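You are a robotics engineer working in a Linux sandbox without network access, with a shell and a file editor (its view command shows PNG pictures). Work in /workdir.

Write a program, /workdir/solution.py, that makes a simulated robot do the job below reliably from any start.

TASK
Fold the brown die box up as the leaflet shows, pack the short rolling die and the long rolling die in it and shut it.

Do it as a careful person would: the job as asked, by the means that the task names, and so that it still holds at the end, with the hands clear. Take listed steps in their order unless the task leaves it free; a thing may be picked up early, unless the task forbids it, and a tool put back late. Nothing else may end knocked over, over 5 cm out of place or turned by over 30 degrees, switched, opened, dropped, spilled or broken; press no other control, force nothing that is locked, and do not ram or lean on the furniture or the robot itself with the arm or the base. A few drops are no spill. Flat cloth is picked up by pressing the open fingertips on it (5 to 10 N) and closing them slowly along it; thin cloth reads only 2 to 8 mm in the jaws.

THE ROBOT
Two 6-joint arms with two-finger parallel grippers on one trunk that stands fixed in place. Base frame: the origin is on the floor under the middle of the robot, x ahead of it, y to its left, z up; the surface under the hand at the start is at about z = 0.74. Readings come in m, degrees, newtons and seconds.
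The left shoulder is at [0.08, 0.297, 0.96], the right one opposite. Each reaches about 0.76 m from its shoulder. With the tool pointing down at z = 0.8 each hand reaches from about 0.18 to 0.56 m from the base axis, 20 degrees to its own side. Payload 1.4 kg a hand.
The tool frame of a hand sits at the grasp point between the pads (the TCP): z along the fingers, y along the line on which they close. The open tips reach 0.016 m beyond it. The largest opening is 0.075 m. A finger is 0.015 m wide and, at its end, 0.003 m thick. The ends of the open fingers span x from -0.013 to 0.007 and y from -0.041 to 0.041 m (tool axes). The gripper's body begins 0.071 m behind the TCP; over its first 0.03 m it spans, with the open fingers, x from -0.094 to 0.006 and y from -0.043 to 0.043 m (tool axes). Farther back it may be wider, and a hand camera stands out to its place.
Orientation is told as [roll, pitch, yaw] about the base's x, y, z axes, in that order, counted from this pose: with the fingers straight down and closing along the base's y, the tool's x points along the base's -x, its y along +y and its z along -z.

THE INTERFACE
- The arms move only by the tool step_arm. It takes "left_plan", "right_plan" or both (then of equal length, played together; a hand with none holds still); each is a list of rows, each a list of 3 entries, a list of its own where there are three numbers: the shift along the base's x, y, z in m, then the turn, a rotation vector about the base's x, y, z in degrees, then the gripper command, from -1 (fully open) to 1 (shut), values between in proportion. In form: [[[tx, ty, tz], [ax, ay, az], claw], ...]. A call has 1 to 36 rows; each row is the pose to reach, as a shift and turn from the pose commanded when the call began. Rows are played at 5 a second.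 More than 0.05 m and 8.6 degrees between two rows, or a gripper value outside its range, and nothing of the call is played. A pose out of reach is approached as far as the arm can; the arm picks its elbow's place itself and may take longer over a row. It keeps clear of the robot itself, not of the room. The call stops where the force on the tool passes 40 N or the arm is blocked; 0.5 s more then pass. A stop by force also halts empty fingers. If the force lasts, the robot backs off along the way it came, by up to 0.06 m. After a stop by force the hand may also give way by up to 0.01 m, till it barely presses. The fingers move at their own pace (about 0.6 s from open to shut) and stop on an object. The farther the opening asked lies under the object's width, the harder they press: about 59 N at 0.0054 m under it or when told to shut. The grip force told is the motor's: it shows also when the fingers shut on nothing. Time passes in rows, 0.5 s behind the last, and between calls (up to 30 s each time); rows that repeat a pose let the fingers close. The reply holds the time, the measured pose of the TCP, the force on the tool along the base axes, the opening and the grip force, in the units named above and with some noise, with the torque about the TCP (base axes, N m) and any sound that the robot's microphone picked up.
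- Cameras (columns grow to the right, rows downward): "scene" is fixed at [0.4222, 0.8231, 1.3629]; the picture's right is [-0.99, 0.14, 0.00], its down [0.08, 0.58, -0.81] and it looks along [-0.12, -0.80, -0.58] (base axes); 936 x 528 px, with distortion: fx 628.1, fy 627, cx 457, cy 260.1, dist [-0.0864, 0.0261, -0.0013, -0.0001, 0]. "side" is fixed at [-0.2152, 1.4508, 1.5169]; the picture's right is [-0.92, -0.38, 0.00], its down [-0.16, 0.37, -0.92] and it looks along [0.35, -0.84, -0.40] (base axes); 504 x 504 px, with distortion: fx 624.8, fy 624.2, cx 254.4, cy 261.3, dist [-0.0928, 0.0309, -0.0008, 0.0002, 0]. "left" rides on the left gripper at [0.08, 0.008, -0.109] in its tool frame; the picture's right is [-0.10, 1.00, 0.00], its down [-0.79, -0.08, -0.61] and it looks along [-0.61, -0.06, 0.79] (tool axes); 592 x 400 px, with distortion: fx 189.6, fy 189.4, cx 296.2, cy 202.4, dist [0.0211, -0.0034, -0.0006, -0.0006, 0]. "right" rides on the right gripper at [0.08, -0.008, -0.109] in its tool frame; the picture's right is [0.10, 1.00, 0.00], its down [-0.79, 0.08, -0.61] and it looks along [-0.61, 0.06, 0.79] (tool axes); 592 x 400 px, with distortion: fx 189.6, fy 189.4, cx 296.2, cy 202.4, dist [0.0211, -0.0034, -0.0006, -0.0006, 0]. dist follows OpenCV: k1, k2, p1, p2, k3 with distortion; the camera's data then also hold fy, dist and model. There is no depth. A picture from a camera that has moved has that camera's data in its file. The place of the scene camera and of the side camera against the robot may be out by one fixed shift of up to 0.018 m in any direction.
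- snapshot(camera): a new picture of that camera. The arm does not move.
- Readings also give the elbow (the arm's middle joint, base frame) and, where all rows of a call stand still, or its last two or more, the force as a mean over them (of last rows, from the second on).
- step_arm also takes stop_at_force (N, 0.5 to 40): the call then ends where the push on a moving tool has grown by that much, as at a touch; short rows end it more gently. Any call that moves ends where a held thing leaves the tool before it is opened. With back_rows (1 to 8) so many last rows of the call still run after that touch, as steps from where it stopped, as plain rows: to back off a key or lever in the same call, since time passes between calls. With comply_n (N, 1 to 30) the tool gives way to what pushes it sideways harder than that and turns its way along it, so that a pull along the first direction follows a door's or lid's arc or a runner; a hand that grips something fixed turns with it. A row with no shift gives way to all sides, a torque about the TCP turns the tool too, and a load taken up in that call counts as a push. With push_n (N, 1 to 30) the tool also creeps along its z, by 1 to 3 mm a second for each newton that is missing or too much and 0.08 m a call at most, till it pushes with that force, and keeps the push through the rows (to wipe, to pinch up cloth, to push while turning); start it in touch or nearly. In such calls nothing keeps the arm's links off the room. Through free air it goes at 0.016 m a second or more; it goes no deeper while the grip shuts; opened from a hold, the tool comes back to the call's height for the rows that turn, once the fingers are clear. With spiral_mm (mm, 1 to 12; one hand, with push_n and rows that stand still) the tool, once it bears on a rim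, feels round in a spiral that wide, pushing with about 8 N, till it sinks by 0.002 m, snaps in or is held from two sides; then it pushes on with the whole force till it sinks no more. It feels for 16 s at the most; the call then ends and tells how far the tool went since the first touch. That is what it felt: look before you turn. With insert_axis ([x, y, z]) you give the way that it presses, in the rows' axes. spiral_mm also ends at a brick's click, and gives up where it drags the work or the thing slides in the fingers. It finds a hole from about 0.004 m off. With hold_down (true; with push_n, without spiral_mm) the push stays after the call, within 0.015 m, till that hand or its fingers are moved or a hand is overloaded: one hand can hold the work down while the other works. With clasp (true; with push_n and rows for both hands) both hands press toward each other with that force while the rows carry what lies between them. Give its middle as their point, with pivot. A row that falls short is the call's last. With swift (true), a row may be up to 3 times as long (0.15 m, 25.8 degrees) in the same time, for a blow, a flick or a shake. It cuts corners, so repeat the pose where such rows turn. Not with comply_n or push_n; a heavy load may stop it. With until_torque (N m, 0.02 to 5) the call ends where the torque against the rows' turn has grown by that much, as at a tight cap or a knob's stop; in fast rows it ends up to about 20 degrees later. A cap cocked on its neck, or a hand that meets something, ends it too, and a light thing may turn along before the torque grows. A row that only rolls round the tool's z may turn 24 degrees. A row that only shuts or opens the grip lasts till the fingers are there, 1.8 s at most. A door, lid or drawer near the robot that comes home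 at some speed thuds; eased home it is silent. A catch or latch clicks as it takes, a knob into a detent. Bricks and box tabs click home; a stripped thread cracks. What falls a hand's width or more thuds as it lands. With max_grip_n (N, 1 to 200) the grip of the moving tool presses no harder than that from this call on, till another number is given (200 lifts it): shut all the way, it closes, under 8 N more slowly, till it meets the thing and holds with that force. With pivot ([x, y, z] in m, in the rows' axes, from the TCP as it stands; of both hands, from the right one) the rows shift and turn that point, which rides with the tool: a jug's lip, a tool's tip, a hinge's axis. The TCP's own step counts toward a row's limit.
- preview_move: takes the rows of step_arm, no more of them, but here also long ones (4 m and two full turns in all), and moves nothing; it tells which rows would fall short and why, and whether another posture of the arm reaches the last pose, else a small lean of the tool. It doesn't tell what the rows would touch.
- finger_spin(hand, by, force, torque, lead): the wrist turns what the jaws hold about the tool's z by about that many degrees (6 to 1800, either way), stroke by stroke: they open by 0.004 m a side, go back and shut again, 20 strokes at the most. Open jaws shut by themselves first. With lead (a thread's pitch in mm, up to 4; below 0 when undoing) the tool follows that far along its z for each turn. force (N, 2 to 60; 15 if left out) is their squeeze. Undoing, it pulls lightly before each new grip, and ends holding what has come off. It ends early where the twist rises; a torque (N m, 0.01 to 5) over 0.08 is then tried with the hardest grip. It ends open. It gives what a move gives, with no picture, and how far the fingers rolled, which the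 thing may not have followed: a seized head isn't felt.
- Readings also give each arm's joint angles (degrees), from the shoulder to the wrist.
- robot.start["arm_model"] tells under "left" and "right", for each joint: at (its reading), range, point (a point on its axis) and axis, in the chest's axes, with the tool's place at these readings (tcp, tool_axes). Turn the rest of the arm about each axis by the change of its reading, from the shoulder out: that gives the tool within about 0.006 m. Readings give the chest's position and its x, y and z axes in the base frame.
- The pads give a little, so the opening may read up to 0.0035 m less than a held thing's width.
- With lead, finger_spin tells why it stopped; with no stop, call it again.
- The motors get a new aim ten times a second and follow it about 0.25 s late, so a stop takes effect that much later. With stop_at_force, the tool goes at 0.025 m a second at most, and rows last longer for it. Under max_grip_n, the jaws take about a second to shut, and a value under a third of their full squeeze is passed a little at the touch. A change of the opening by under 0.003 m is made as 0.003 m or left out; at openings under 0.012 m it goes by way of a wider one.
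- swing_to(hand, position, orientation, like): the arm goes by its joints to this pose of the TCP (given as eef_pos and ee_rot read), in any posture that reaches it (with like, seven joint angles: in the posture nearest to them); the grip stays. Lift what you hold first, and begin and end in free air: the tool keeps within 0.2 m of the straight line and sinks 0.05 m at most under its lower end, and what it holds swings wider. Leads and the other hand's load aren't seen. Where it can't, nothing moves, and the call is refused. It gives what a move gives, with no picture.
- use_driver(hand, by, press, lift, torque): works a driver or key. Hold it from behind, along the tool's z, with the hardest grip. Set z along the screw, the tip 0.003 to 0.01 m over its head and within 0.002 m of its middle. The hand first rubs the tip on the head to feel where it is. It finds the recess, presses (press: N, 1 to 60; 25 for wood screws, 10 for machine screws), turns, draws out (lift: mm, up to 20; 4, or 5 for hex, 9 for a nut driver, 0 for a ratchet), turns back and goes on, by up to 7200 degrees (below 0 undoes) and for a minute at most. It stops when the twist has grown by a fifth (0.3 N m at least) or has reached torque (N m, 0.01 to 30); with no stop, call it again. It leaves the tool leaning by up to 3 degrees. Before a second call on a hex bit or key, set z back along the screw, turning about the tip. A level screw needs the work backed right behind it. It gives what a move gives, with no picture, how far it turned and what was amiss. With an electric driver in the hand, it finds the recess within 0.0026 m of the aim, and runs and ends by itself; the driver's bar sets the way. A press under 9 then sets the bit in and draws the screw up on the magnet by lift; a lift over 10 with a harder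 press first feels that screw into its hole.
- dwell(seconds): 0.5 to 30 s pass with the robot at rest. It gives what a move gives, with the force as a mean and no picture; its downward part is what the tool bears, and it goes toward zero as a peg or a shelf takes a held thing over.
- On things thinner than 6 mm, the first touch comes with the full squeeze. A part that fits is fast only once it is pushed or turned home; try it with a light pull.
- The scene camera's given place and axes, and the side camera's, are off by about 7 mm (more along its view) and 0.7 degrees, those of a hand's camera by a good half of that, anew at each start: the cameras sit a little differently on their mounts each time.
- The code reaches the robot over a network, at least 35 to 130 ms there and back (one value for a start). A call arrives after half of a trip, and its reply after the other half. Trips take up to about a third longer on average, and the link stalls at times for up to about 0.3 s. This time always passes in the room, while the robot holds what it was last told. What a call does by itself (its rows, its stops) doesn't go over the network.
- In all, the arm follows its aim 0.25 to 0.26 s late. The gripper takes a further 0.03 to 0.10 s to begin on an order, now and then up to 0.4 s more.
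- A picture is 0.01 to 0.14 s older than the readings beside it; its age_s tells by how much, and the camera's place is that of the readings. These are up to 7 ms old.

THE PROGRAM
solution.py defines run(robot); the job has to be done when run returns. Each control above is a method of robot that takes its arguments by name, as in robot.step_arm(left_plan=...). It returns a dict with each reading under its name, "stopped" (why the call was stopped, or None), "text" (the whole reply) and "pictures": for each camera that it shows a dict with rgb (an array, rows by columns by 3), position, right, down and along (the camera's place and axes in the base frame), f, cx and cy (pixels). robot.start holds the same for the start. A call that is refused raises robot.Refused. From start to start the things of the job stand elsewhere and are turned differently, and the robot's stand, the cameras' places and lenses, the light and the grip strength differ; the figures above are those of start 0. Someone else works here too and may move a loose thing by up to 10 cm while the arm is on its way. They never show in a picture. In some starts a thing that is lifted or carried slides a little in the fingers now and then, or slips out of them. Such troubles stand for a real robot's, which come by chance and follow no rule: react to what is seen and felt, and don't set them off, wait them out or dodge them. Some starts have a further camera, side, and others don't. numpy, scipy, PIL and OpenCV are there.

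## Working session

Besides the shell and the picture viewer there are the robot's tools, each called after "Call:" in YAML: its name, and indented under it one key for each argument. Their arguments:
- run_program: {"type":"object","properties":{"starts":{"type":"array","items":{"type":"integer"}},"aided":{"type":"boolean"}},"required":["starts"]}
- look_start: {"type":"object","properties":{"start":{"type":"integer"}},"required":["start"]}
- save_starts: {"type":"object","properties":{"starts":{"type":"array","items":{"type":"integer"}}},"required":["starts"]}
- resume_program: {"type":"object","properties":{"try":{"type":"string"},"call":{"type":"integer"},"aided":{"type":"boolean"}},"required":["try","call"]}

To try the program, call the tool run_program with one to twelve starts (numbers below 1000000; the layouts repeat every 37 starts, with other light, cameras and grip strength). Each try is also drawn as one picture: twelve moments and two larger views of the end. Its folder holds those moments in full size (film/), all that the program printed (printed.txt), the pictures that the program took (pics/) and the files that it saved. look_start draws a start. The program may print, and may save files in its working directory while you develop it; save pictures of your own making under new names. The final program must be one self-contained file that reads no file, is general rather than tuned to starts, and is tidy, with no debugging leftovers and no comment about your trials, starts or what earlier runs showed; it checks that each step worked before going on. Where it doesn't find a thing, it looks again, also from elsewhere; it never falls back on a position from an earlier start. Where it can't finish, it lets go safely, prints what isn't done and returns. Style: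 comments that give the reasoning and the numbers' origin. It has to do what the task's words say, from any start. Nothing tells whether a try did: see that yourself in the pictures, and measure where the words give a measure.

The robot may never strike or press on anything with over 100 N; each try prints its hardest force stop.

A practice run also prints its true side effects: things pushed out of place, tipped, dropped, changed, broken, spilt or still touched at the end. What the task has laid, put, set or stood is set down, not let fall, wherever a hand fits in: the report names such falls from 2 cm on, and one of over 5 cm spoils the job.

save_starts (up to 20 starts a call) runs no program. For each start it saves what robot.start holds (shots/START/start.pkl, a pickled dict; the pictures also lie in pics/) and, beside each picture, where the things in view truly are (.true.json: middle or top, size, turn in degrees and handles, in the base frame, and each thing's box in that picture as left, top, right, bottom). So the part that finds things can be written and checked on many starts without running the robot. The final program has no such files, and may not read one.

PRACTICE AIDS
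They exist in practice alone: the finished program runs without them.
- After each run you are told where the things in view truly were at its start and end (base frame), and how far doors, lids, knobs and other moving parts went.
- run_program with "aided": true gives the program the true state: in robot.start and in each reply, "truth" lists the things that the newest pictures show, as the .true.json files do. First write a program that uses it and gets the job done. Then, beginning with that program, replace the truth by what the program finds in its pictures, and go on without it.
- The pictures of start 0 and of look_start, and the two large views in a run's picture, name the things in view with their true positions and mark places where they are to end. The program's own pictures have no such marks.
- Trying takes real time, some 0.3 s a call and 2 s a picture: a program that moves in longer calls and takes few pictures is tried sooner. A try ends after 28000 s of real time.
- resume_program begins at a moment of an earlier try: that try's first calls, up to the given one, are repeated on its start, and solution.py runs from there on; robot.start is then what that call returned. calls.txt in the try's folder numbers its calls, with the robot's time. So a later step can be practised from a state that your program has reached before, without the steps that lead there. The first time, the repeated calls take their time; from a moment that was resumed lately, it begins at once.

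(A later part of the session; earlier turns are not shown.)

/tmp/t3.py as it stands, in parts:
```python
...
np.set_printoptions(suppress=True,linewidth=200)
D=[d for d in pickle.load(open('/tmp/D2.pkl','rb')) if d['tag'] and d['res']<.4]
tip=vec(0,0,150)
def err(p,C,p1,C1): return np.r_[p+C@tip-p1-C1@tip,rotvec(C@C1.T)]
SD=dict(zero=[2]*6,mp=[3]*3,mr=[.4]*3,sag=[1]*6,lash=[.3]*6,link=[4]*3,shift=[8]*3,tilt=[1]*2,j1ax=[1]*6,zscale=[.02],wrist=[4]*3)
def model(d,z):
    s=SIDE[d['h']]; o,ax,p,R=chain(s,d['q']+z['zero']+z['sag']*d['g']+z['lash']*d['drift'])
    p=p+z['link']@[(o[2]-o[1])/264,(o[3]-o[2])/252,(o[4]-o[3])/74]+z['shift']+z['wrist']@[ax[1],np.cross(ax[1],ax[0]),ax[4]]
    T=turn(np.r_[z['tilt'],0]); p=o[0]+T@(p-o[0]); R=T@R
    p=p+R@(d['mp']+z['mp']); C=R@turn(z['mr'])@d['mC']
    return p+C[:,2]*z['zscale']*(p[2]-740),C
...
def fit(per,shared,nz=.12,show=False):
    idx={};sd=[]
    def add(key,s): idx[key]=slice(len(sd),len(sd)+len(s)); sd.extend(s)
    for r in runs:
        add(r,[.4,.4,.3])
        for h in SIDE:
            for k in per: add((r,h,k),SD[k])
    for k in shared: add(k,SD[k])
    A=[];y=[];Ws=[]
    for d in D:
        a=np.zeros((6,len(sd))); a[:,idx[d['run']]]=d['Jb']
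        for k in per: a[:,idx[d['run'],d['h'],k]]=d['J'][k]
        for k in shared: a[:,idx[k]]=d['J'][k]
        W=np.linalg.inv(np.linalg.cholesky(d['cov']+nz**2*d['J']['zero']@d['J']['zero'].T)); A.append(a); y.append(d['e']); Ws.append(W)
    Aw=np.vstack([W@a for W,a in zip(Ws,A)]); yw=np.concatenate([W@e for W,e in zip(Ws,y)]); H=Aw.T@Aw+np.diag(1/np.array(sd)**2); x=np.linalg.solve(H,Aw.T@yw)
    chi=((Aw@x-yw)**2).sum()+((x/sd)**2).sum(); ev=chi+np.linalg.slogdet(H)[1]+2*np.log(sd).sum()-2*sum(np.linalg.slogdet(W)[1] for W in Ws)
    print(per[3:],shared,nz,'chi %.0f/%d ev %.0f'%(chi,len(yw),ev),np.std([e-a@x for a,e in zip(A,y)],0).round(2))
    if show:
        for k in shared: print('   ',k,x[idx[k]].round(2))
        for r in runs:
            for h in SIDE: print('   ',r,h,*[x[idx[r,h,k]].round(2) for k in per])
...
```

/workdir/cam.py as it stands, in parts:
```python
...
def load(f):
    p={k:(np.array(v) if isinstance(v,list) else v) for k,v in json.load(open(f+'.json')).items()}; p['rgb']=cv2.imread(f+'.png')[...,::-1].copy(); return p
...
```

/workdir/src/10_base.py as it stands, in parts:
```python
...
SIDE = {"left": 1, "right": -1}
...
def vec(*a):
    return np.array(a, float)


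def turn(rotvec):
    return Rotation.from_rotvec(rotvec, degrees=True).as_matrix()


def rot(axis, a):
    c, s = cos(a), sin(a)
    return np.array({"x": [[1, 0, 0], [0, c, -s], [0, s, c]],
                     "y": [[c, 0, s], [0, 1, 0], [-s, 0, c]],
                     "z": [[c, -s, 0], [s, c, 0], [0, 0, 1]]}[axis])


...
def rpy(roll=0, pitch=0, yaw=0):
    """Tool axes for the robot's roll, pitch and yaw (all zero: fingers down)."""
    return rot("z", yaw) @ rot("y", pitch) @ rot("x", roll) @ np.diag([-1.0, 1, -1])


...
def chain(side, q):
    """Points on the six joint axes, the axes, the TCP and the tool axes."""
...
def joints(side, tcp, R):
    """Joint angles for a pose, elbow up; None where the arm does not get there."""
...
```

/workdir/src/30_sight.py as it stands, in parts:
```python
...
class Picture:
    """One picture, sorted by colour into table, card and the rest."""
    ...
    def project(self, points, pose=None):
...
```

```bash
cd /tmp; sed -i 's/^    if show:/    global X; X={k:x[v] for k,v in idx.items()}; X["res"]=[e-a@x for a,e in zip(A,y)]\n    if show:/' t3.py; cat > /tmp/t4.py <<'E'
import t3
from t3 import *
b=b+['shift']; SD['shift']=[12]*3
fit(b,['sag','lash'],.18); X=t3.X
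for r in runs:
  st=pickle.load(open('/workdir/shots/%s/start.pkl'%r.split('start')[1],'rb'))
  for h,s in SIDE.items():
    o=[]
    for t,R in ((1000*np.array(st[h+'_eef_pos']),rpy(*st[h+'_ee_rot'])),(vec(300,200*s,1000),rpy()),(vec(400,300*s,800),rpy()),(vec(400,0,800),rpy())):
        q=joints(s,t,R); o.append((chain(s,q+X[r,h,'zero'])[2]+X[r,h,'shift']-t).round(1))
    print(r,h,np.round(st[h+'_eef_pos'],2),*o,X[r,h,'shift'].round(1))
for d,e in zip(D,X['res']):
    if d['run']=='020_start22': print(d['h'][0],d['q'].round(),d['drift'].round(),e.round(1),np.sqrt(np.diag(d['cov']))[:3].round(1))
E
python3 t4.py
```

```text
[0.36106328 0.31955293 0.37256891 0.11269402 0.08524453 0.06739135]
['shift'] ['sag', 'lash'] 0.18 chi 732/552 ev 465 [1.59 1.22 1.11 0.3  0.2  0.17]
020_start1 left [0.32 0.23 0.95] [ 0.6  5.  -1. ] [-0.3  5.8 -1. ] [ 3.4  4.  -1.2] [3.3 7.2 0.3] [ 6.5  1.6 -8. ]
020_start1 right [ 0.28 -0.43  0.95] [ 3.1 -7.4 -0.5] [ 3.6  4.3 -0.8] [ 5.2 -0.6 -1.1] [ 1.3  8.9 -0.7] [-10.6   2.7   0.2]
020_start22 left [0.33 0.08 0.95] [ 4.1  9.6 -1.7] [ 2.8  6.3 -1.3] [ 3.3  2.4 -1.6] [ 4.7 10.1 -1.6] [14.7  5.8 -5. ]
020_start22 right [ 0.33 -0.22  1.  ] [ 5.4 -2.7 -3.2] [ 5.4 -3.7 -3.1] [ 4.3  0.  -2.4] [ 6.9 -8.3 -2.1] [17.5 -2.4 -3.4]
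020_start26 left [0.24 0.49 1.  ] [-0.2  0.1 -1.8] [ 2.3  4.2 -3.4] [ 3.4  2.2 -1.1] [ 4.9  1.3 -0.4] [ 4.7 -1.9 -5.9]
020_start26 right [ 0.32 -0.1   0.95] [10.5 -7.7 -0.4] [10.  -5.6  0.9] [ 6.4 -1.9  0.6] [ 9.3 -9.  -1.4] [19.1 -0.6  2.6]
l [-57.  30.  83.  67.  11. -77.] [-1.  1. -1. -1.  1. -1.] [ 0.9 -3.5  2.2  0.5  0.2  0. ] [0.2 0.5 0.3]
l [-54. -16. 148.  13.  17. -70.] [ 1. -1.  1. -1.  1.  1.] [-0.7 -1.8  3.  -0.2 -0.4 -0.3] [0.4 0.4 0.9]
l [-46.   7. 122.  20. -17. -37.] [ 1.  1. -1.  1. -1.  1.] [ 1.7 -0.2  1.5 -0.2 -0.2 -0.2] [0.3 0.4 0.5]
l [-70.  38.  89.  42.  31. -34.] [-1.  1. -1.  1.  1. -0.] [-0.8  1.2 -0.6  0.4  0.1 -0.1] [0.2 0.2 0.2]
l [-54.  10. 110.  40.  22.   0.] [ 1. -1.  1. -1. -1.  1.] [-0.6 -0.8 -0.3 -0.4  0.1 -0.2] [0.4 0.3 0.5]
l [-61.   7. 117.  37.  19.   5.] [-1. -1.  1. -1. -1.  1.] [ 0.8  0.1  0.1 -0.1  0.2 -0.2] [0.4 0.3 0.6]
l [-71.  31. 103.  24.  24.  22.] [-1.  1. -1. -1.  1.  1.] [ 1.9  2.2 -0.5  0.2  0.2  0. ] [0.2 0.2 0.3]
l [-36.  45.  69.  60. -16.  23.] [ 1.  1. -1.  1. -1.  1.] [-1.4  1.1 -0.5 -0.  -0.1  0.2] [0.4 0.1 0.2]
l [-39.  20.  95.  56. -19.  33.] [-1. -1.  1. -1. -1.  1.] [-0.1  0.6 -1.3 -0.1  0.   0.1] [0.5 0.3 0.4]
l [-43.  13. 107.  49. -25.  37.] [-1. -1.  1. -1. -1.  1.] [ 1.   0.7 -1.1 -0.1 -0.  -0.1] [0.4 0.3 0.4]
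l [-50.  12. 107.  52.  -4.  42.] [-1.  1.  1. -1.  1.  1.] [ 0.3 -0.6 -0.8  0.   0.1  0.1] [0.5 0.3 0.5]
l [-25.  23. 124.  28. -50.  54.] [ 1.  1.  1. -1. -1.  1.] [ 0.1  0.3  0.5  0.3  0.2 -0.2] [0.5 0.4 0.3]
l [-42.  23.  96.  57. -11.  54.] [-1.  1. -1.  1.  1.  1.] [ 0.4 -0.7 -0.4 -0.  -0.2  0.2] [0.4 0.3 0.4]
l [-41.  20. 110.  33. -14.  60.] [ 1.  1.  1. -1. -1.  1.] [-0.6  0.3 -0.   0.3 -0.   0.2] [0.3 0.2 0.3]
l [-37.  43.  60.  66.  -8.  74.] [ 1.  1. -1.  1.  1.  1.] [-3.   0.5  0.9  0.1 -0.2  0.2] [0.4 0.3 0.4]
l [-34.  39.  80.  67. -18.  84.] [ 1.  1.  1. -1. -1.  1.] [-0.7 -0.1 -1.1  0.3  0.1  0.1] [0.3 0.2 0.4]
r [ 27.  14. 107.  54.   3. -92.] [ 1.  1. -1. -1.  1. -1.] [-4.  -1.  -0.5 -0.3 -0.3 -0.3] [0.4 0.2 0.4]
r [ 15. -17. 139.  46.  33. -86.] [-1. -1.  1. -1.  1.  1.] [ 0.5  0.3 -0.1 -0.5  0.   0.3] [0.6 0.3 0.8]
r [ 38.  11. 112.  47.   8. -58.] [ 1.  1. -1.  1. -1.  1.] [-0.8 -2.1 -0.7 -0.2 -0.1 -0.3] [0.3 0.2 0.2]
r [ 46.  21. 108.  57.  -0. -44.] [ 1.  1.  1. -1. -1.  1.] [-0.  -2.1 -1.6 -0.1  0.1 -0.3] [0.3 0.2 0.3]
r [ 26. -13. 140.  34.  29. -43.] [-1. -1.  1. -1.  1.  1.] [ 0.6  0.3 -0.8  0.   0.  -0. ] [0.2 0.2 0.3]
r [ 31.   5. 117.  40.  -2. -16.] [ 1.  1. -1.  1. -1.  1.] [ 0.1 -1.1 -0.9  0.4  0.3 -0.1] [0.3 0.3 0.3]
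r [ 42.  -3. 129.  23.  -8.  -2.] [ 1. -1.  1. -1. -1.  1.] [ 0.7 -1.  -0.4  0.4  0.2 -0. ] [0.3 0.3 0.3]
r [ 41.  12. 130.  15.   3.   3.] [-1.  1.  1. -1.  1.  1.] [ 1.1 -1.5 -0.6 -0.   0.2 -0.1] [0.1 0.2 0.2]
r [ 36.  -7. 140.  14.  -0.   6.] [-1. -1.  1. -1. -1.  1.] [ 1.2  0.  -0.   0.3  0.  -0. ] [0.3 0.3 0.3]
r [ 25.   2. 125.  34.  -6.  14.] [-1.  1. -1.  1. -1.  1.] [ 0.1  0.2 -0.   0.5  0.2 -0. ] [0.2 0.3 0.5]
r [ 60. -14. 153.  22. -46.  38.] [ 1.  1.  1. -1. -1.  1.] [-7.5  1.4  2.6 -0.6 -0.3 -0.3] [1.9 0.7 1.3]
r [ 38.  -8. 142.  13.  -2.  43.] [-1.  1. -1. -1.  1.  1.] [ 1.1  1.9  2.2  0.2 -0.2  0.1] [0.2 0.3 0.2]
r [ 29.  10. 107.  66.  -4.  53.] [-1.  1. -1.  1. -1.  1.] [1.4 2.1 2.4 0.  0.1 0.1] [0.4 0.6 0.5]
r [ 50.   0. 127.  36. -28.  58.] [ 1.  0.  1. -1. -1.  1.] [-1.   0.7  1.3 -0.3 -0.   0.3] [0.3 0.5 0.3]
r [ 51.  -0. 140.  -1. -18.  61.] [ 1.  1.  1. -1.  1.  1.] [-3.9  1.8  0.3 -0.4 -0.6  0.2] [0.9 0.5 0.2]
r [ 47.  26.  92.  72. -17.  94.] [-1.  1. -1.  1.  1.  1.] [-0.4  3.3  0.1 -0.8 -0.4  0.1] [0.3 0.4 0.2]
```

```bash
cd /tmp; cat > /tmp/t4.py <<'E'
import t3
from t3 import *
SD['shift']=[12]*3
for d in D:
    o,ax,p,R=chain(SIDE[d['h']],d['q']); c=p+R@d['mp']+d['C0'][:,2]*150
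    rotj=lambda a,pt: np.r_[np.radians(np.cross(a,c-pt)),a]
    d['J']['zrot']=np.stack([rotj(a,p) for a in ax],1)
    A=np.eye(3)
    for j,(axis,ang) in enumerate(zip('zyyyzx',d['q']-vec(0,0,90,0,0,0))):
        d['J']['t%d'%j]=np.vstack([A,np.zeros((3,3))]); d['J']['r%d'%j]=np.stack([rotj(a,o[j]) for a in A.T],1); SD['t%d'%j]=[5]*3; SD['r%d'%j]=[1]*3
        A=A@rot(axis,ang)
    d['J']['gain']=d['J']['zero']*(d['q']-vec(0,10,110,40,0,0))/50
    d['J']['quad']=d['J']['zero']*((d['q']-vec(0,10,110,40,0,0))/50)**2
    d['J']['wrot']=np.stack([rotj(a,p) for a in np.eye(3)],1)
    d['J']['aff']=np.stack([np.r_[e*t/100,0,0,0] for e in np.eye(3) for t in p-[400,0,800]],1)
SD.update(zrot=[2]*6,gain=[.5]*6,quad=[.3]*6,wrot=[1]*3,aff=[1.5]*9)
s=['sag','lash']
fit(['mp','mr','zrot'],s,.15)
for k in['zrot','gain']: fit(b+[k],s,.15)
b=b+['shift']; fit(b,s,.15)
for k in['zrot','gain','quad','wrot','aff']+['t%d'%j for j in range(1,6)]+['r%d'%j for j in range(6)]: fit(b+[k],s,.15)
E
python3 t4.py
```

```text
[0.36106328 0.31955293 0.37256891 0.11269402 0.08524453 0.06739135]
[] ['sag', 'lash'] 0.15 chi 4604/552 ev 4069 [3.57 4.45 2.82 0.55 0.48 0.51]
['zrot'] ['sag', 'lash'] 0.15 chi 1265/552 ev 884 [1.62 1.78 1.44 0.34 0.21 0.17]
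['gain'] ['sag', 'lash'] 0.15 chi 1588/552 ev 1205 [1.42 1.47 1.12 0.4  0.26 0.2 ]
['shift'] ['sag', 'lash'] 0.15 chi 863/552 ev 473 [1.6  1.2  1.1  0.29 0.2  0.16]
['shift', 'zrot'] ['sag', 'lash'] 0.15 chi 825/552 ev 514 [1.55 1.16 1.11 0.3  0.2  0.16]
['shift', 'gain'] ['sag', 'lash'] 0.15 chi 776/552 ev 467 [1.45 1.08 1.   0.26 0.2  0.16]
['shift', 'quad'] ['sag', 'lash'] 0.15 chi 806/552 ev 466 [1.55 1.17 1.09 0.28 0.2  0.16]
['shift', 'wrot'] ['sag', 'lash'] 0.15 chi 804/552 ev 467 [1.6  1.12 1.14 0.27 0.2  0.16]
['shift', 'aff'] ['sag', 'lash'] 0.15 chi 660/552 ev 363 [1.43 0.98 1.03 0.28 0.19 0.16]
['shift', 't1'] ['sag', 'lash'] 0.15 chi 824/552 ev 463 [1.48 1.18 1.1  0.31 0.2  0.16]
['shift', 't2'] ['sag', 'lash'] 0.15 chi 806/552 ev 454 [1.43 1.16 1.05 0.29 0.22 0.16]
['shift', 't3'] ['sag', 'lash'] 0.15 chi 785/552 ev 430 [1.43 1.19 1.12 0.3  0.2  0.16]
['shift', 't4'] ['sag', 'lash'] 0.15 chi 815/552 ev 472 [1.45 1.22 1.11 0.3  0.2  0.16]
['shift', 't5'] ['sag', 'lash'] 0.15 chi 789/552 ev 445 [1.55 1.13 1.1  0.3  0.19 0.16]
['shift', 'r0'] ['sag', 'lash'] 0.15 chi 814/552 ev 464 [1.59 1.13 1.08 0.28 0.2  0.16]
['shift', 'r1'] ['sag', 'lash'] 0.15 chi 849/552 ev 481 [1.6  1.16 1.1  0.29 0.19 0.16]
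['shift', 'r2'] ['sag', 'lash'] 0.15 chi 795/552 ev 448 [1.54 1.22 1.13 0.26 0.19 0.18]
['shift', 'r3'] ['sag', 'lash'] 0.15 chi 821/552 ev 477 [1.58 1.19 1.1  0.29 0.19 0.15]
['shift', 'r4'] ['sag', 'lash'] 0.15 chi 849/552 ev 484 [1.56 1.24 1.08 0.27 0.2  0.16]
['shift', 'r5'] ['sag', 'lash'] 0.15 chi 854/552 ev 489 [1.6  1.18 1.1  0.29 0.2  0.17]
```

```bash
cd /tmp; cat > /tmp/t4.py <<'E'
import t3
from t3 import *
SD['shift']=[12]*3
b=b+['shift']; fit(b,['sag','lash'],.15); X=t3.X
age=np.array([d['pic']['age_s'] for d in D]); e=np.array(X['res'])
for lo,hi in((0,.05),(.05,.09),(.09,.2)): m=(age>=lo)&(age<hi); print(lo,m.sum(),e[m].std(0).round(2))
def tip_px(P,Xp):
    xs=Xp[0]+np.arange(-14,14.01,.25); ys=Xp[1]+np.arange(-14,20.01,.25)
    v=map_coordinates(P.light,np.meshgrid(ys,xs,indexing='ij'),order=1)
    dark=np.percentile(v[-24:],15); m=v<(dark+np.percentile(v[:48],30))/2
    n,l=cv2.connectedComponents(m.astype('u1')); k=np.bincount(l[-1][l[-1]>0]).argmax(); m=l==k
    top=np.argmax(m.sum(1)>=4); return np.array([xs[m[top+8]].mean(),ys[top]])
ALL=pickle.load(open('/tmp/D2.pkl','rb'))
for r in runs:
  for h in SIDE:
    o=[]
    for d in D:
        if (d['run'],d['h'])!=(r,h): continue
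        P=Picture(d['pic']); T=np.array([[5,y*39,16] for y in(-1,1)]); mC=turn(X[r,h,'mr'])@d['mC']
        try: Y=np.array([tip_px(P,x) for x in P.project(T,(d['mp'],mC))])
        except: continue
        s=least_squares(lambda x:(P.project(T,(d['mp']+x,mC))-Y).ravel(),np.zeros(3)); o.append(np.r_[s.x,abs(s.fun).max()])
    m=np.median(o,0); print(r,h,'tips',m.round(1),np.median(abs(o-m),0).round(2),'arm fit',X[r,h,'mp'].round(1))
    for d in ALL:
        if (d['run'],d['h'])!=(r,h) or d['tag']: continue
        R=d['C']@mC.T; t=d['p']-R@(d['mp']+m[:3]); c=np.array([[x,y,16] for x in(-10,5) for y in(-3,3)])@R.T+t
        z={k:np.zeros(len(v)) for k,v in SD.items()}; z.update({k:X[r,h,k] for k in b}); z.update(sag=X['sag'],lash=X['lash'])
        print('    ',d['n'],d['prev']['tag'],'low %.1f'%(c[:,2].min()-743),'res %.2f'%d['res'],err(d['p'],d['C'],*model(d,z)).round(1),(d['qc']-d['q']).round(1))
E
python3 t4.py
```

```text
[0.36106328 0.31955293 0.37256891 0.11269402 0.08524453 0.06739135]
['shift'] ['sag', 'lash'] 0.15 chi 863/552 ev 473 [1.6  1.2  1.1  0.29 0.2  0.16]
0 63 [1.59 1.19 1.15 0.31 0.17 0.18]
0.05 8 [1.57 1.6  0.85 0.23 0.24 0.1 ]
0.09 21 [1.59 0.99 1.03 0.28 0.24 0.14]
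020_start1 left tips [ 1.6 -1.2  0.6  0.3] [0.04 0.03 0.15 0.03] arm fit [ 1.4 -0.8 -0.4]
     37  low 13.5 res 0.13 [-0.8 -1.  -0.2  0.5 -0.2 -0.4] [-0.4  1.1  0.2 -0.6  0.9 -0.7]
     39 touch low 1.4 res 0.13 [-0.6 -1.   1.5  0.4 -0.2 -0.4] [-0.3  3.8  0.7 -3.8  0.5 -0.6]
     41 press low 1.1 res 0.13 [-1.5 -2.1  2.7  0.5 -0.3 -0.6] [ 0.1  5.9  0.9 -6.2 -0.8 -1.1]
     45  low 18.3 res 0.17 [-1.3  2.7 -1.  -0.2  0.4  0.1] [-0.   0.2  1.9 -2.  -0.5 -0.3]
     47 touch low -0.0 res 0.18 [-1.2  3.1  0.3 -0.2  0.4  0.1] [-0.1  2.2  1.6 -3.6 -0.1 -0.3]
     49 press low -0.2 res 0.17 [-0.1  4.4  1.9 -0.3  0.4  0.4] [-0.6  4.1  1.5 -5.6  1.6 -0.3]
     53  low 16.6 res 0.29 [-2.9  1.4 -1.   0.7  0.2 -0.3] [-0.4  1.1  0.2 -0.7  0.4 -0.2]
     55 touch low 0.5 res 0.23 [-2.7  2.   0.4  0.7  0.2 -0.3] [-0.3  3.1  0.8 -3.3  0.4 -0.1]
     57 press low 0.4 res 0.27 [-2.5  2.9  1.5  0.7  0.2 -0.2] [-0.2  5.2  1.2 -5.9  0.3 -0.1]
020_start1 right tips [-4.1 -0.8  3.9  0.1] [0.07 0.04 0.14 0.05] arm fit [-2.2 -2.   1.7]
     95  low 16.8 res 0.12 [-2.7  2.  -2.8 -0.7 -0.1 -0.2] [-0.2  0.8  0.4 -0.9  0.3 -0.4]
     97 touch low 0.4 res 0.09 [-1.8  1.6 -2.3 -0.5 -0.1 -0.3] [-0.1  2.7  0.6 -1.6  0.  -0.4]
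     99 press low 0.3 res 0.09 [-1.2  2.1 -1.4 -0.4 -0.1 -0.5] [-0.   4.4  1.  -1.2 -0.8 -0.4]
020_start22 left tips [ 3.8 -3.8 -3.7  0.1] [0.11 0.05 0.16 0.01] arm fit [ 3.8 -4.6 -4. ]
     37  low 9.1 res 0.13 [-1.1 -1.2 -2.4  0.9 -0.1 -0.3] [-0.1  0.4  1.5 -1.2  0.5 -0.4]
     39 touch low 1.2 res 0.14 [-1.8 -1.2 -1.   1.  -0.1 -0.6] [ 0.2  3.   2.2 -4.5 -0.2 -0.3]
     41 press low 1.1 res 0.12 [-1.4 -1.8  0.1  1.1 -0.2 -0.6] [ 0.3  5.   2.3 -6.7 -0.8 -0.3]
     45  low 14.5 res 0.21 [-0.3  3.7 -1.2 -0.1  0.3 -0. ] [ 0.2  0.5  1.  -1.  -0.7  0.5]
     47 touch low 0.2 res 0.16 [ 0.4  4.6  0.  -0.1  0.2  0.1] [ 0.1  2.4  1.6 -3.4 -0.   0.5]
     49 press low -0.1 res 0.23 [ 1.4  5.4  1.4 -0.2  0.3  0.4] [-0.3  4.2  1.6 -5.4  1.6  0.5]
     53  low 9.6 res 0.37 [ 0.4  3.  -1.9  0.2  0.2 -0. ] [-0.2  0.6  0.2 -0.2  0.6  0.6]
     55 touch low 0.6 res 0.41 [ 0.2  3.5 -0.6  0.3  0.2 -0. ] [-0.1  2.9  1.7 -4.3  0.6  0.6]
     57 press low 0.5 res 0.36 [ 0.4  3.7  0.6  0.3  0.2 -0.1] [-0.1  4.8  2.  -6.6  0.6  0.7]
020_start22 right tips [-1.6 -1.4  6.2  0.5] [0.13 0.04 0.21 0.12] arm fit [-1.3 -2.2  1.3]
     95  low 12.1 res 0.23 [-1.  -0.5 -2.1 -0.6  0.1  0. ] [-0.1  0.8  1.2 -2.2  0.3 -0.4]
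     97 touch low 0.6 res 0.19 [-0.  -1.7  0.1 -0.5  0.1 -0.2] [ 0.4  4.2  1.9 -6.7 -1.  -0.4]
     99 press low 0.4 res 0.11 [ 0.7  1.4  4.  -0.4 -0.2 -0.6] [ 1.   6.7  2.1 -9.7 -2.2 -1. ]
     103  low 23.0 res 0.14 [-1.8 -2.8 -1.2  0.1  0.5 -0.3] [ 0.1  0.6  1.5 -2.   0.1  0.4]
     105 touch low 0.2 res 0.19 [-0.9 -3.7 -0.2  0.1  0.5 -0.5] [ 0.2  2.   1.5 -3.7 -0.6  0.4]
     107 press low -0.1 res 0.20 [-0.7 -4.2  1.3  0.3  0.6 -0.7] [ 0.9  3.7  2.  -6.5 -2.3  0.3]
     111  low 19.0 res 0.18 [-1.5 -0.2 -0.3 -0.8  0.1 -0. ] [ 0.6  0.9  0.4 -0.9 -1.4  0.5]
     113 touch low 1.7 res 0.17 [-1.9 -0.1  0.5 -0.7  0.   0. ] [ 0.6  3.   1.2 -3.5 -1.3  0.6]
     115 press low 1.6 res 0.19 [-1.3 -0.5  2.  -0.7  0.  -0. ] [ 0.5  5.3  1.7 -6.5 -1.3  0.6]
020_start26 left tips [-1.1  1.4  4.9  0.6] [0.05 0.03 0.08 0.13] arm fit [-0.9  2.1  2.6]
     37  low 17.3 res 0.17 [-1.  -1.6 -1.1  0.5  0.1 -0. ] [-0.1  1.1  0.1 -0.4  0.4 -0.3]
     39 touch low 1.4 res 0.11 [-4.2 -2.4  0.1  0.4 -0.2 -0.1] [ 0.1  3.3  0.5 -3.2 -0.3 -0.3]
     41 press low 1.2 res 0.09 [-4.6 -2.5  1.5  0.5 -0.3 -0.2] [ 0.8  5.5  0.7 -5.7 -1.7 -0.4]
     45  low 15.1 res 0.26 [-1.7  2.1 -1.8 -0.3  0.6  0.2] [ 0.1  0.9  0.2 -0.4 -0.4  0.2]
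     47 touch low -0.1 res 0.24 [-1.1  3.6 -0.8 -0.4  0.4  0.3] [ 0.1  3.1  0.6 -2.9  0.   0.2]
     49 press low -0.2 res 0.19 [-0.6  4.3  0.6 -0.6  0.5  0.5] [-0.4  4.8  1.1 -5.7  1.4  0.2]
     53  low 18.1 res 0.36 [-1.4  1.2 -2.   0.5  0.4  0.4] [-0.1  0.7  0.8 -0.7  0.5  0.2]
     55 touch low 0.4 res 0.37 [-1.1  1.7 -1.2  0.5  0.5  0.4] [ 0.   2.9  0.9 -3.1  0.5  0.2]
     57 press low 0.3 res 0.34 [-1.7  1.5  0.2  0.5  0.4  0.3] [ 0.1  5.1  1.3 -5.7  0.1  0.3]
020_start26 right tips [-4.7 -2.2  2.2  0.6] [0.05 0.03 0.11 0.01] arm fit [-1.4 -2.5  1.6]
```

```bash
cd /tmp; sed -i "s/if d\['tag'\] and d\['res'\]<.4/if d['prev']['tag'] not in('touch','press') and d['res']<.4/" t3.py; cat > /tmp/t4.py <<'E'
import t3
from t3 import *
SD['shift']=[12]*3
for d in D:
    s=SIDE[d['h']]; o,ax,p,R=chain(s,d['q']); c=p+R@d['mp']+d['C0'][:,2]*150; Z=d['J']['zero']
    rotj=lambda a,pt: np.r_[np.radians(np.cross(a,c-pt)),a]
    d['J']['sgn']=Z*np.tanh(d['g']/.05)
    d['J']['com']=np.stack([Z[:,j]*(np.cross(R[:,k],[0,0,-1])@ax[j]) for j in(3,4,5) for k in range(3)],1)
    d['J']['gt']=np.stack([rotj(R[:,a],o[4])*R[2,k] for a in range(3) for k in range(3)],1)
    d['J']['gs']=np.stack([np.r_[R[:,a],0,0,0]*R[2,k] for a in range(3) for k in range(3)],1)
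    d['J']['dev']=Z*(d['qc']-d['q'])
    A=np.eye(3)
    for j,(axis,ang) in enumerate(zip('zyyyzx',d['q']-vec(0,0,90,0,0,0))):
        d['J']['t%d'%j]=np.vstack([A,np.zeros((3,3))]); d['J']['r%d'%j]=np.stack([rotj(a,o[j]) for a in A.T],1); SD['t%d'%j]=[5]*3; SD['r%d'%j]=[1]*3
        A=A@rot(axis,ang)
    d['J']['gain']=Z*(d['q']-vec(0,10,110,40,0,0))/50
    d['J']['aff']=np.stack([np.r_[e*t/100,0,0,0] for e in np.eye(3) for t in p-[400,0,800]],1)
    d['J']['side']=s*np.hstack([d['J']['shift'],Z])
SD.update(sgn=[.3]*6,com=[1]*9,gt=[1]*9,gs=[3]*9,dev=[.2]*6,gain=[.5]*6,aff=[1.5]*9,side=[5]*3+[1]*6)
s=['sag','lash']
b=b+['shift']; fit(b,s,.15)
for k in['sgn','com','gt','gs','dev','gain','aff','zscale','link']+['t%d'%j for j in range(1,6)]+['r%d'%j for j in range(1,6)]: fit(b,s+[k],.15); print('      ',t3.X[k].round(2))
E
python3 t4.py | cut -c1-150
```

```text
[0.33530697 0.30966818 0.3425964  0.1108385  0.0810915  0.06681987]
['shift'] ['sag', 'lash'] 0.15 chi 1061/630 ev 547 [1.58 1.23 1.06 0.31 0.2  0.17]
['shift'] ['sag', 'lash', 'sgn'] 0.15 chi 1041/630 ev 535 [1.57 1.2  1.05 0.3  0.2  0.17]
       [ 0.   -0.05  0.04  0.11  0.16  0.  ]
['shift'] ['sag', 'lash', 'com'] 0.15 chi 1044/630 ev 562 [1.61 1.2  1.07 0.31 0.2  0.17]
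       [-0.19  0.16  0.08 -0.2   0.27 -0.11  0.2   0.11  0.  ]
['shift'] ['sag', 'lash', 'gt'] 0.15 chi 1043/630 ev 566 [1.6  1.23 1.06 0.31 0.2  0.17]
       [ 0.12 -0.16  0.33  0.25 -0.14 -0.03  0.4  -0.1   0.4 ]
['shift'] ['sag', 'lash', 'gs'] 0.15 chi 1020/630 ev 533 [1.54 1.17 1.08 0.31 0.2  0.17]
       [ 0.44  0.58 -0.05  3.49 -0.67  3.63 -0.14  0.06 -1.08]
['shift'] ['sag', 'lash', 'dev'] 0.15 chi 1047/630 ev 548 [1.59 1.21 1.05 0.3  0.2  0.17]
       [ 0.12  0.   -0.01 -0.02  0.26  0.05]
['shift'] ['sag', 'lash', 'gain'] 0.15 chi 961/630 ev 465 [1.47 1.14 0.97 0.27 0.22 0.17]
       [-0.29  0.42 -0.59 -0.72  0.1  -0.1 ]
['shift'] ['sag', 'lash', 'aff'] 0.15 chi 879/630 ev 400 [1.47 1.11 1.05 0.29 0.2  0.17]
       [-2.23 -0.18 -0.53 -0.28 -0.27 -0.12 -1.01 -0.04 -1.31]
['shift'] ['sag', 'lash', 'zscale'] 0.15 chi 1042/630 ev 533 [1.52 1.26 1.06 0.3  0.2  0.17]
       [0.01]
['shift'] ['sag', 'lash', 'link'] 0.15 chi 958/630 ev 456 [1.42 1.13 1.   0.29 0.21 0.17]
       [-2.54 -4.07 -0.59]
['shift'] ['sag', 'lash', 't1'] 0.15 chi 1037/630 ev 532 [1.52 1.22 1.05 0.32 0.21 0.17]
       [-2.52  1.6  -2.26]
['shift'] ['sag', 'lash', 't2'] 0.15 chi 992/630 ev 489 [1.41 1.18 1.02 0.3  0.22 0.17]
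       [-2.32  1.75 -2.94]
['shift'] ['sag', 'lash', 't3'] 0.15 chi 988/630 ev 485 [1.5  1.22 1.05 0.31 0.21 0.17]
       [-4.9   1.47  0.78]
['shift'] ['sag', 'lash', 't4'] 0.15 chi 1048/630 ev 548 [1.54 1.25 1.07 0.31 0.21 0.17]
       [-0.39  1.68 -0.32]
['shift'] ['sag', 'lash', 't5'] 0.15 chi 1060/630 ev 559 [1.57 1.22 1.06 0.31 0.2  0.17]
       [ 0.4  -0.11 -0.2 ]
['shift'] ['sag', 'lash', 'r1'] 0.15 chi 1058/630 ev 551 [1.57 1.23 1.06 0.31 0.2  0.17]
       [ 0.06 -0.27 -0.86]
['shift'] ['sag', 'lash', 'r2'] 0.15 chi 1048/630 ev 547 [1.55 1.25 1.06 0.3  0.2  0.18]
       [0.1  0.21 0.18]
['shift'] ['sag', 'lash', 'r3'] 0.15 chi 1050/630 ev 548 [1.57 1.24 1.06 0.31 0.2  0.17]
       [0.18 0.75 0.06]
['shift'] ['sag', 'lash', 'r4'] 0.15 chi 1060/630 ev 555 [1.58 1.23 1.06 0.31 0.2  0.17]
       [0.01 0.06 0.09]
['shift'] ['sag', 'lash', 'r5'] 0.15 chi 1060/630 ev 553 [1.58 1.22 1.06 0.31 0.2  0.17]
       [-0.2  -0.05  0.09]
```

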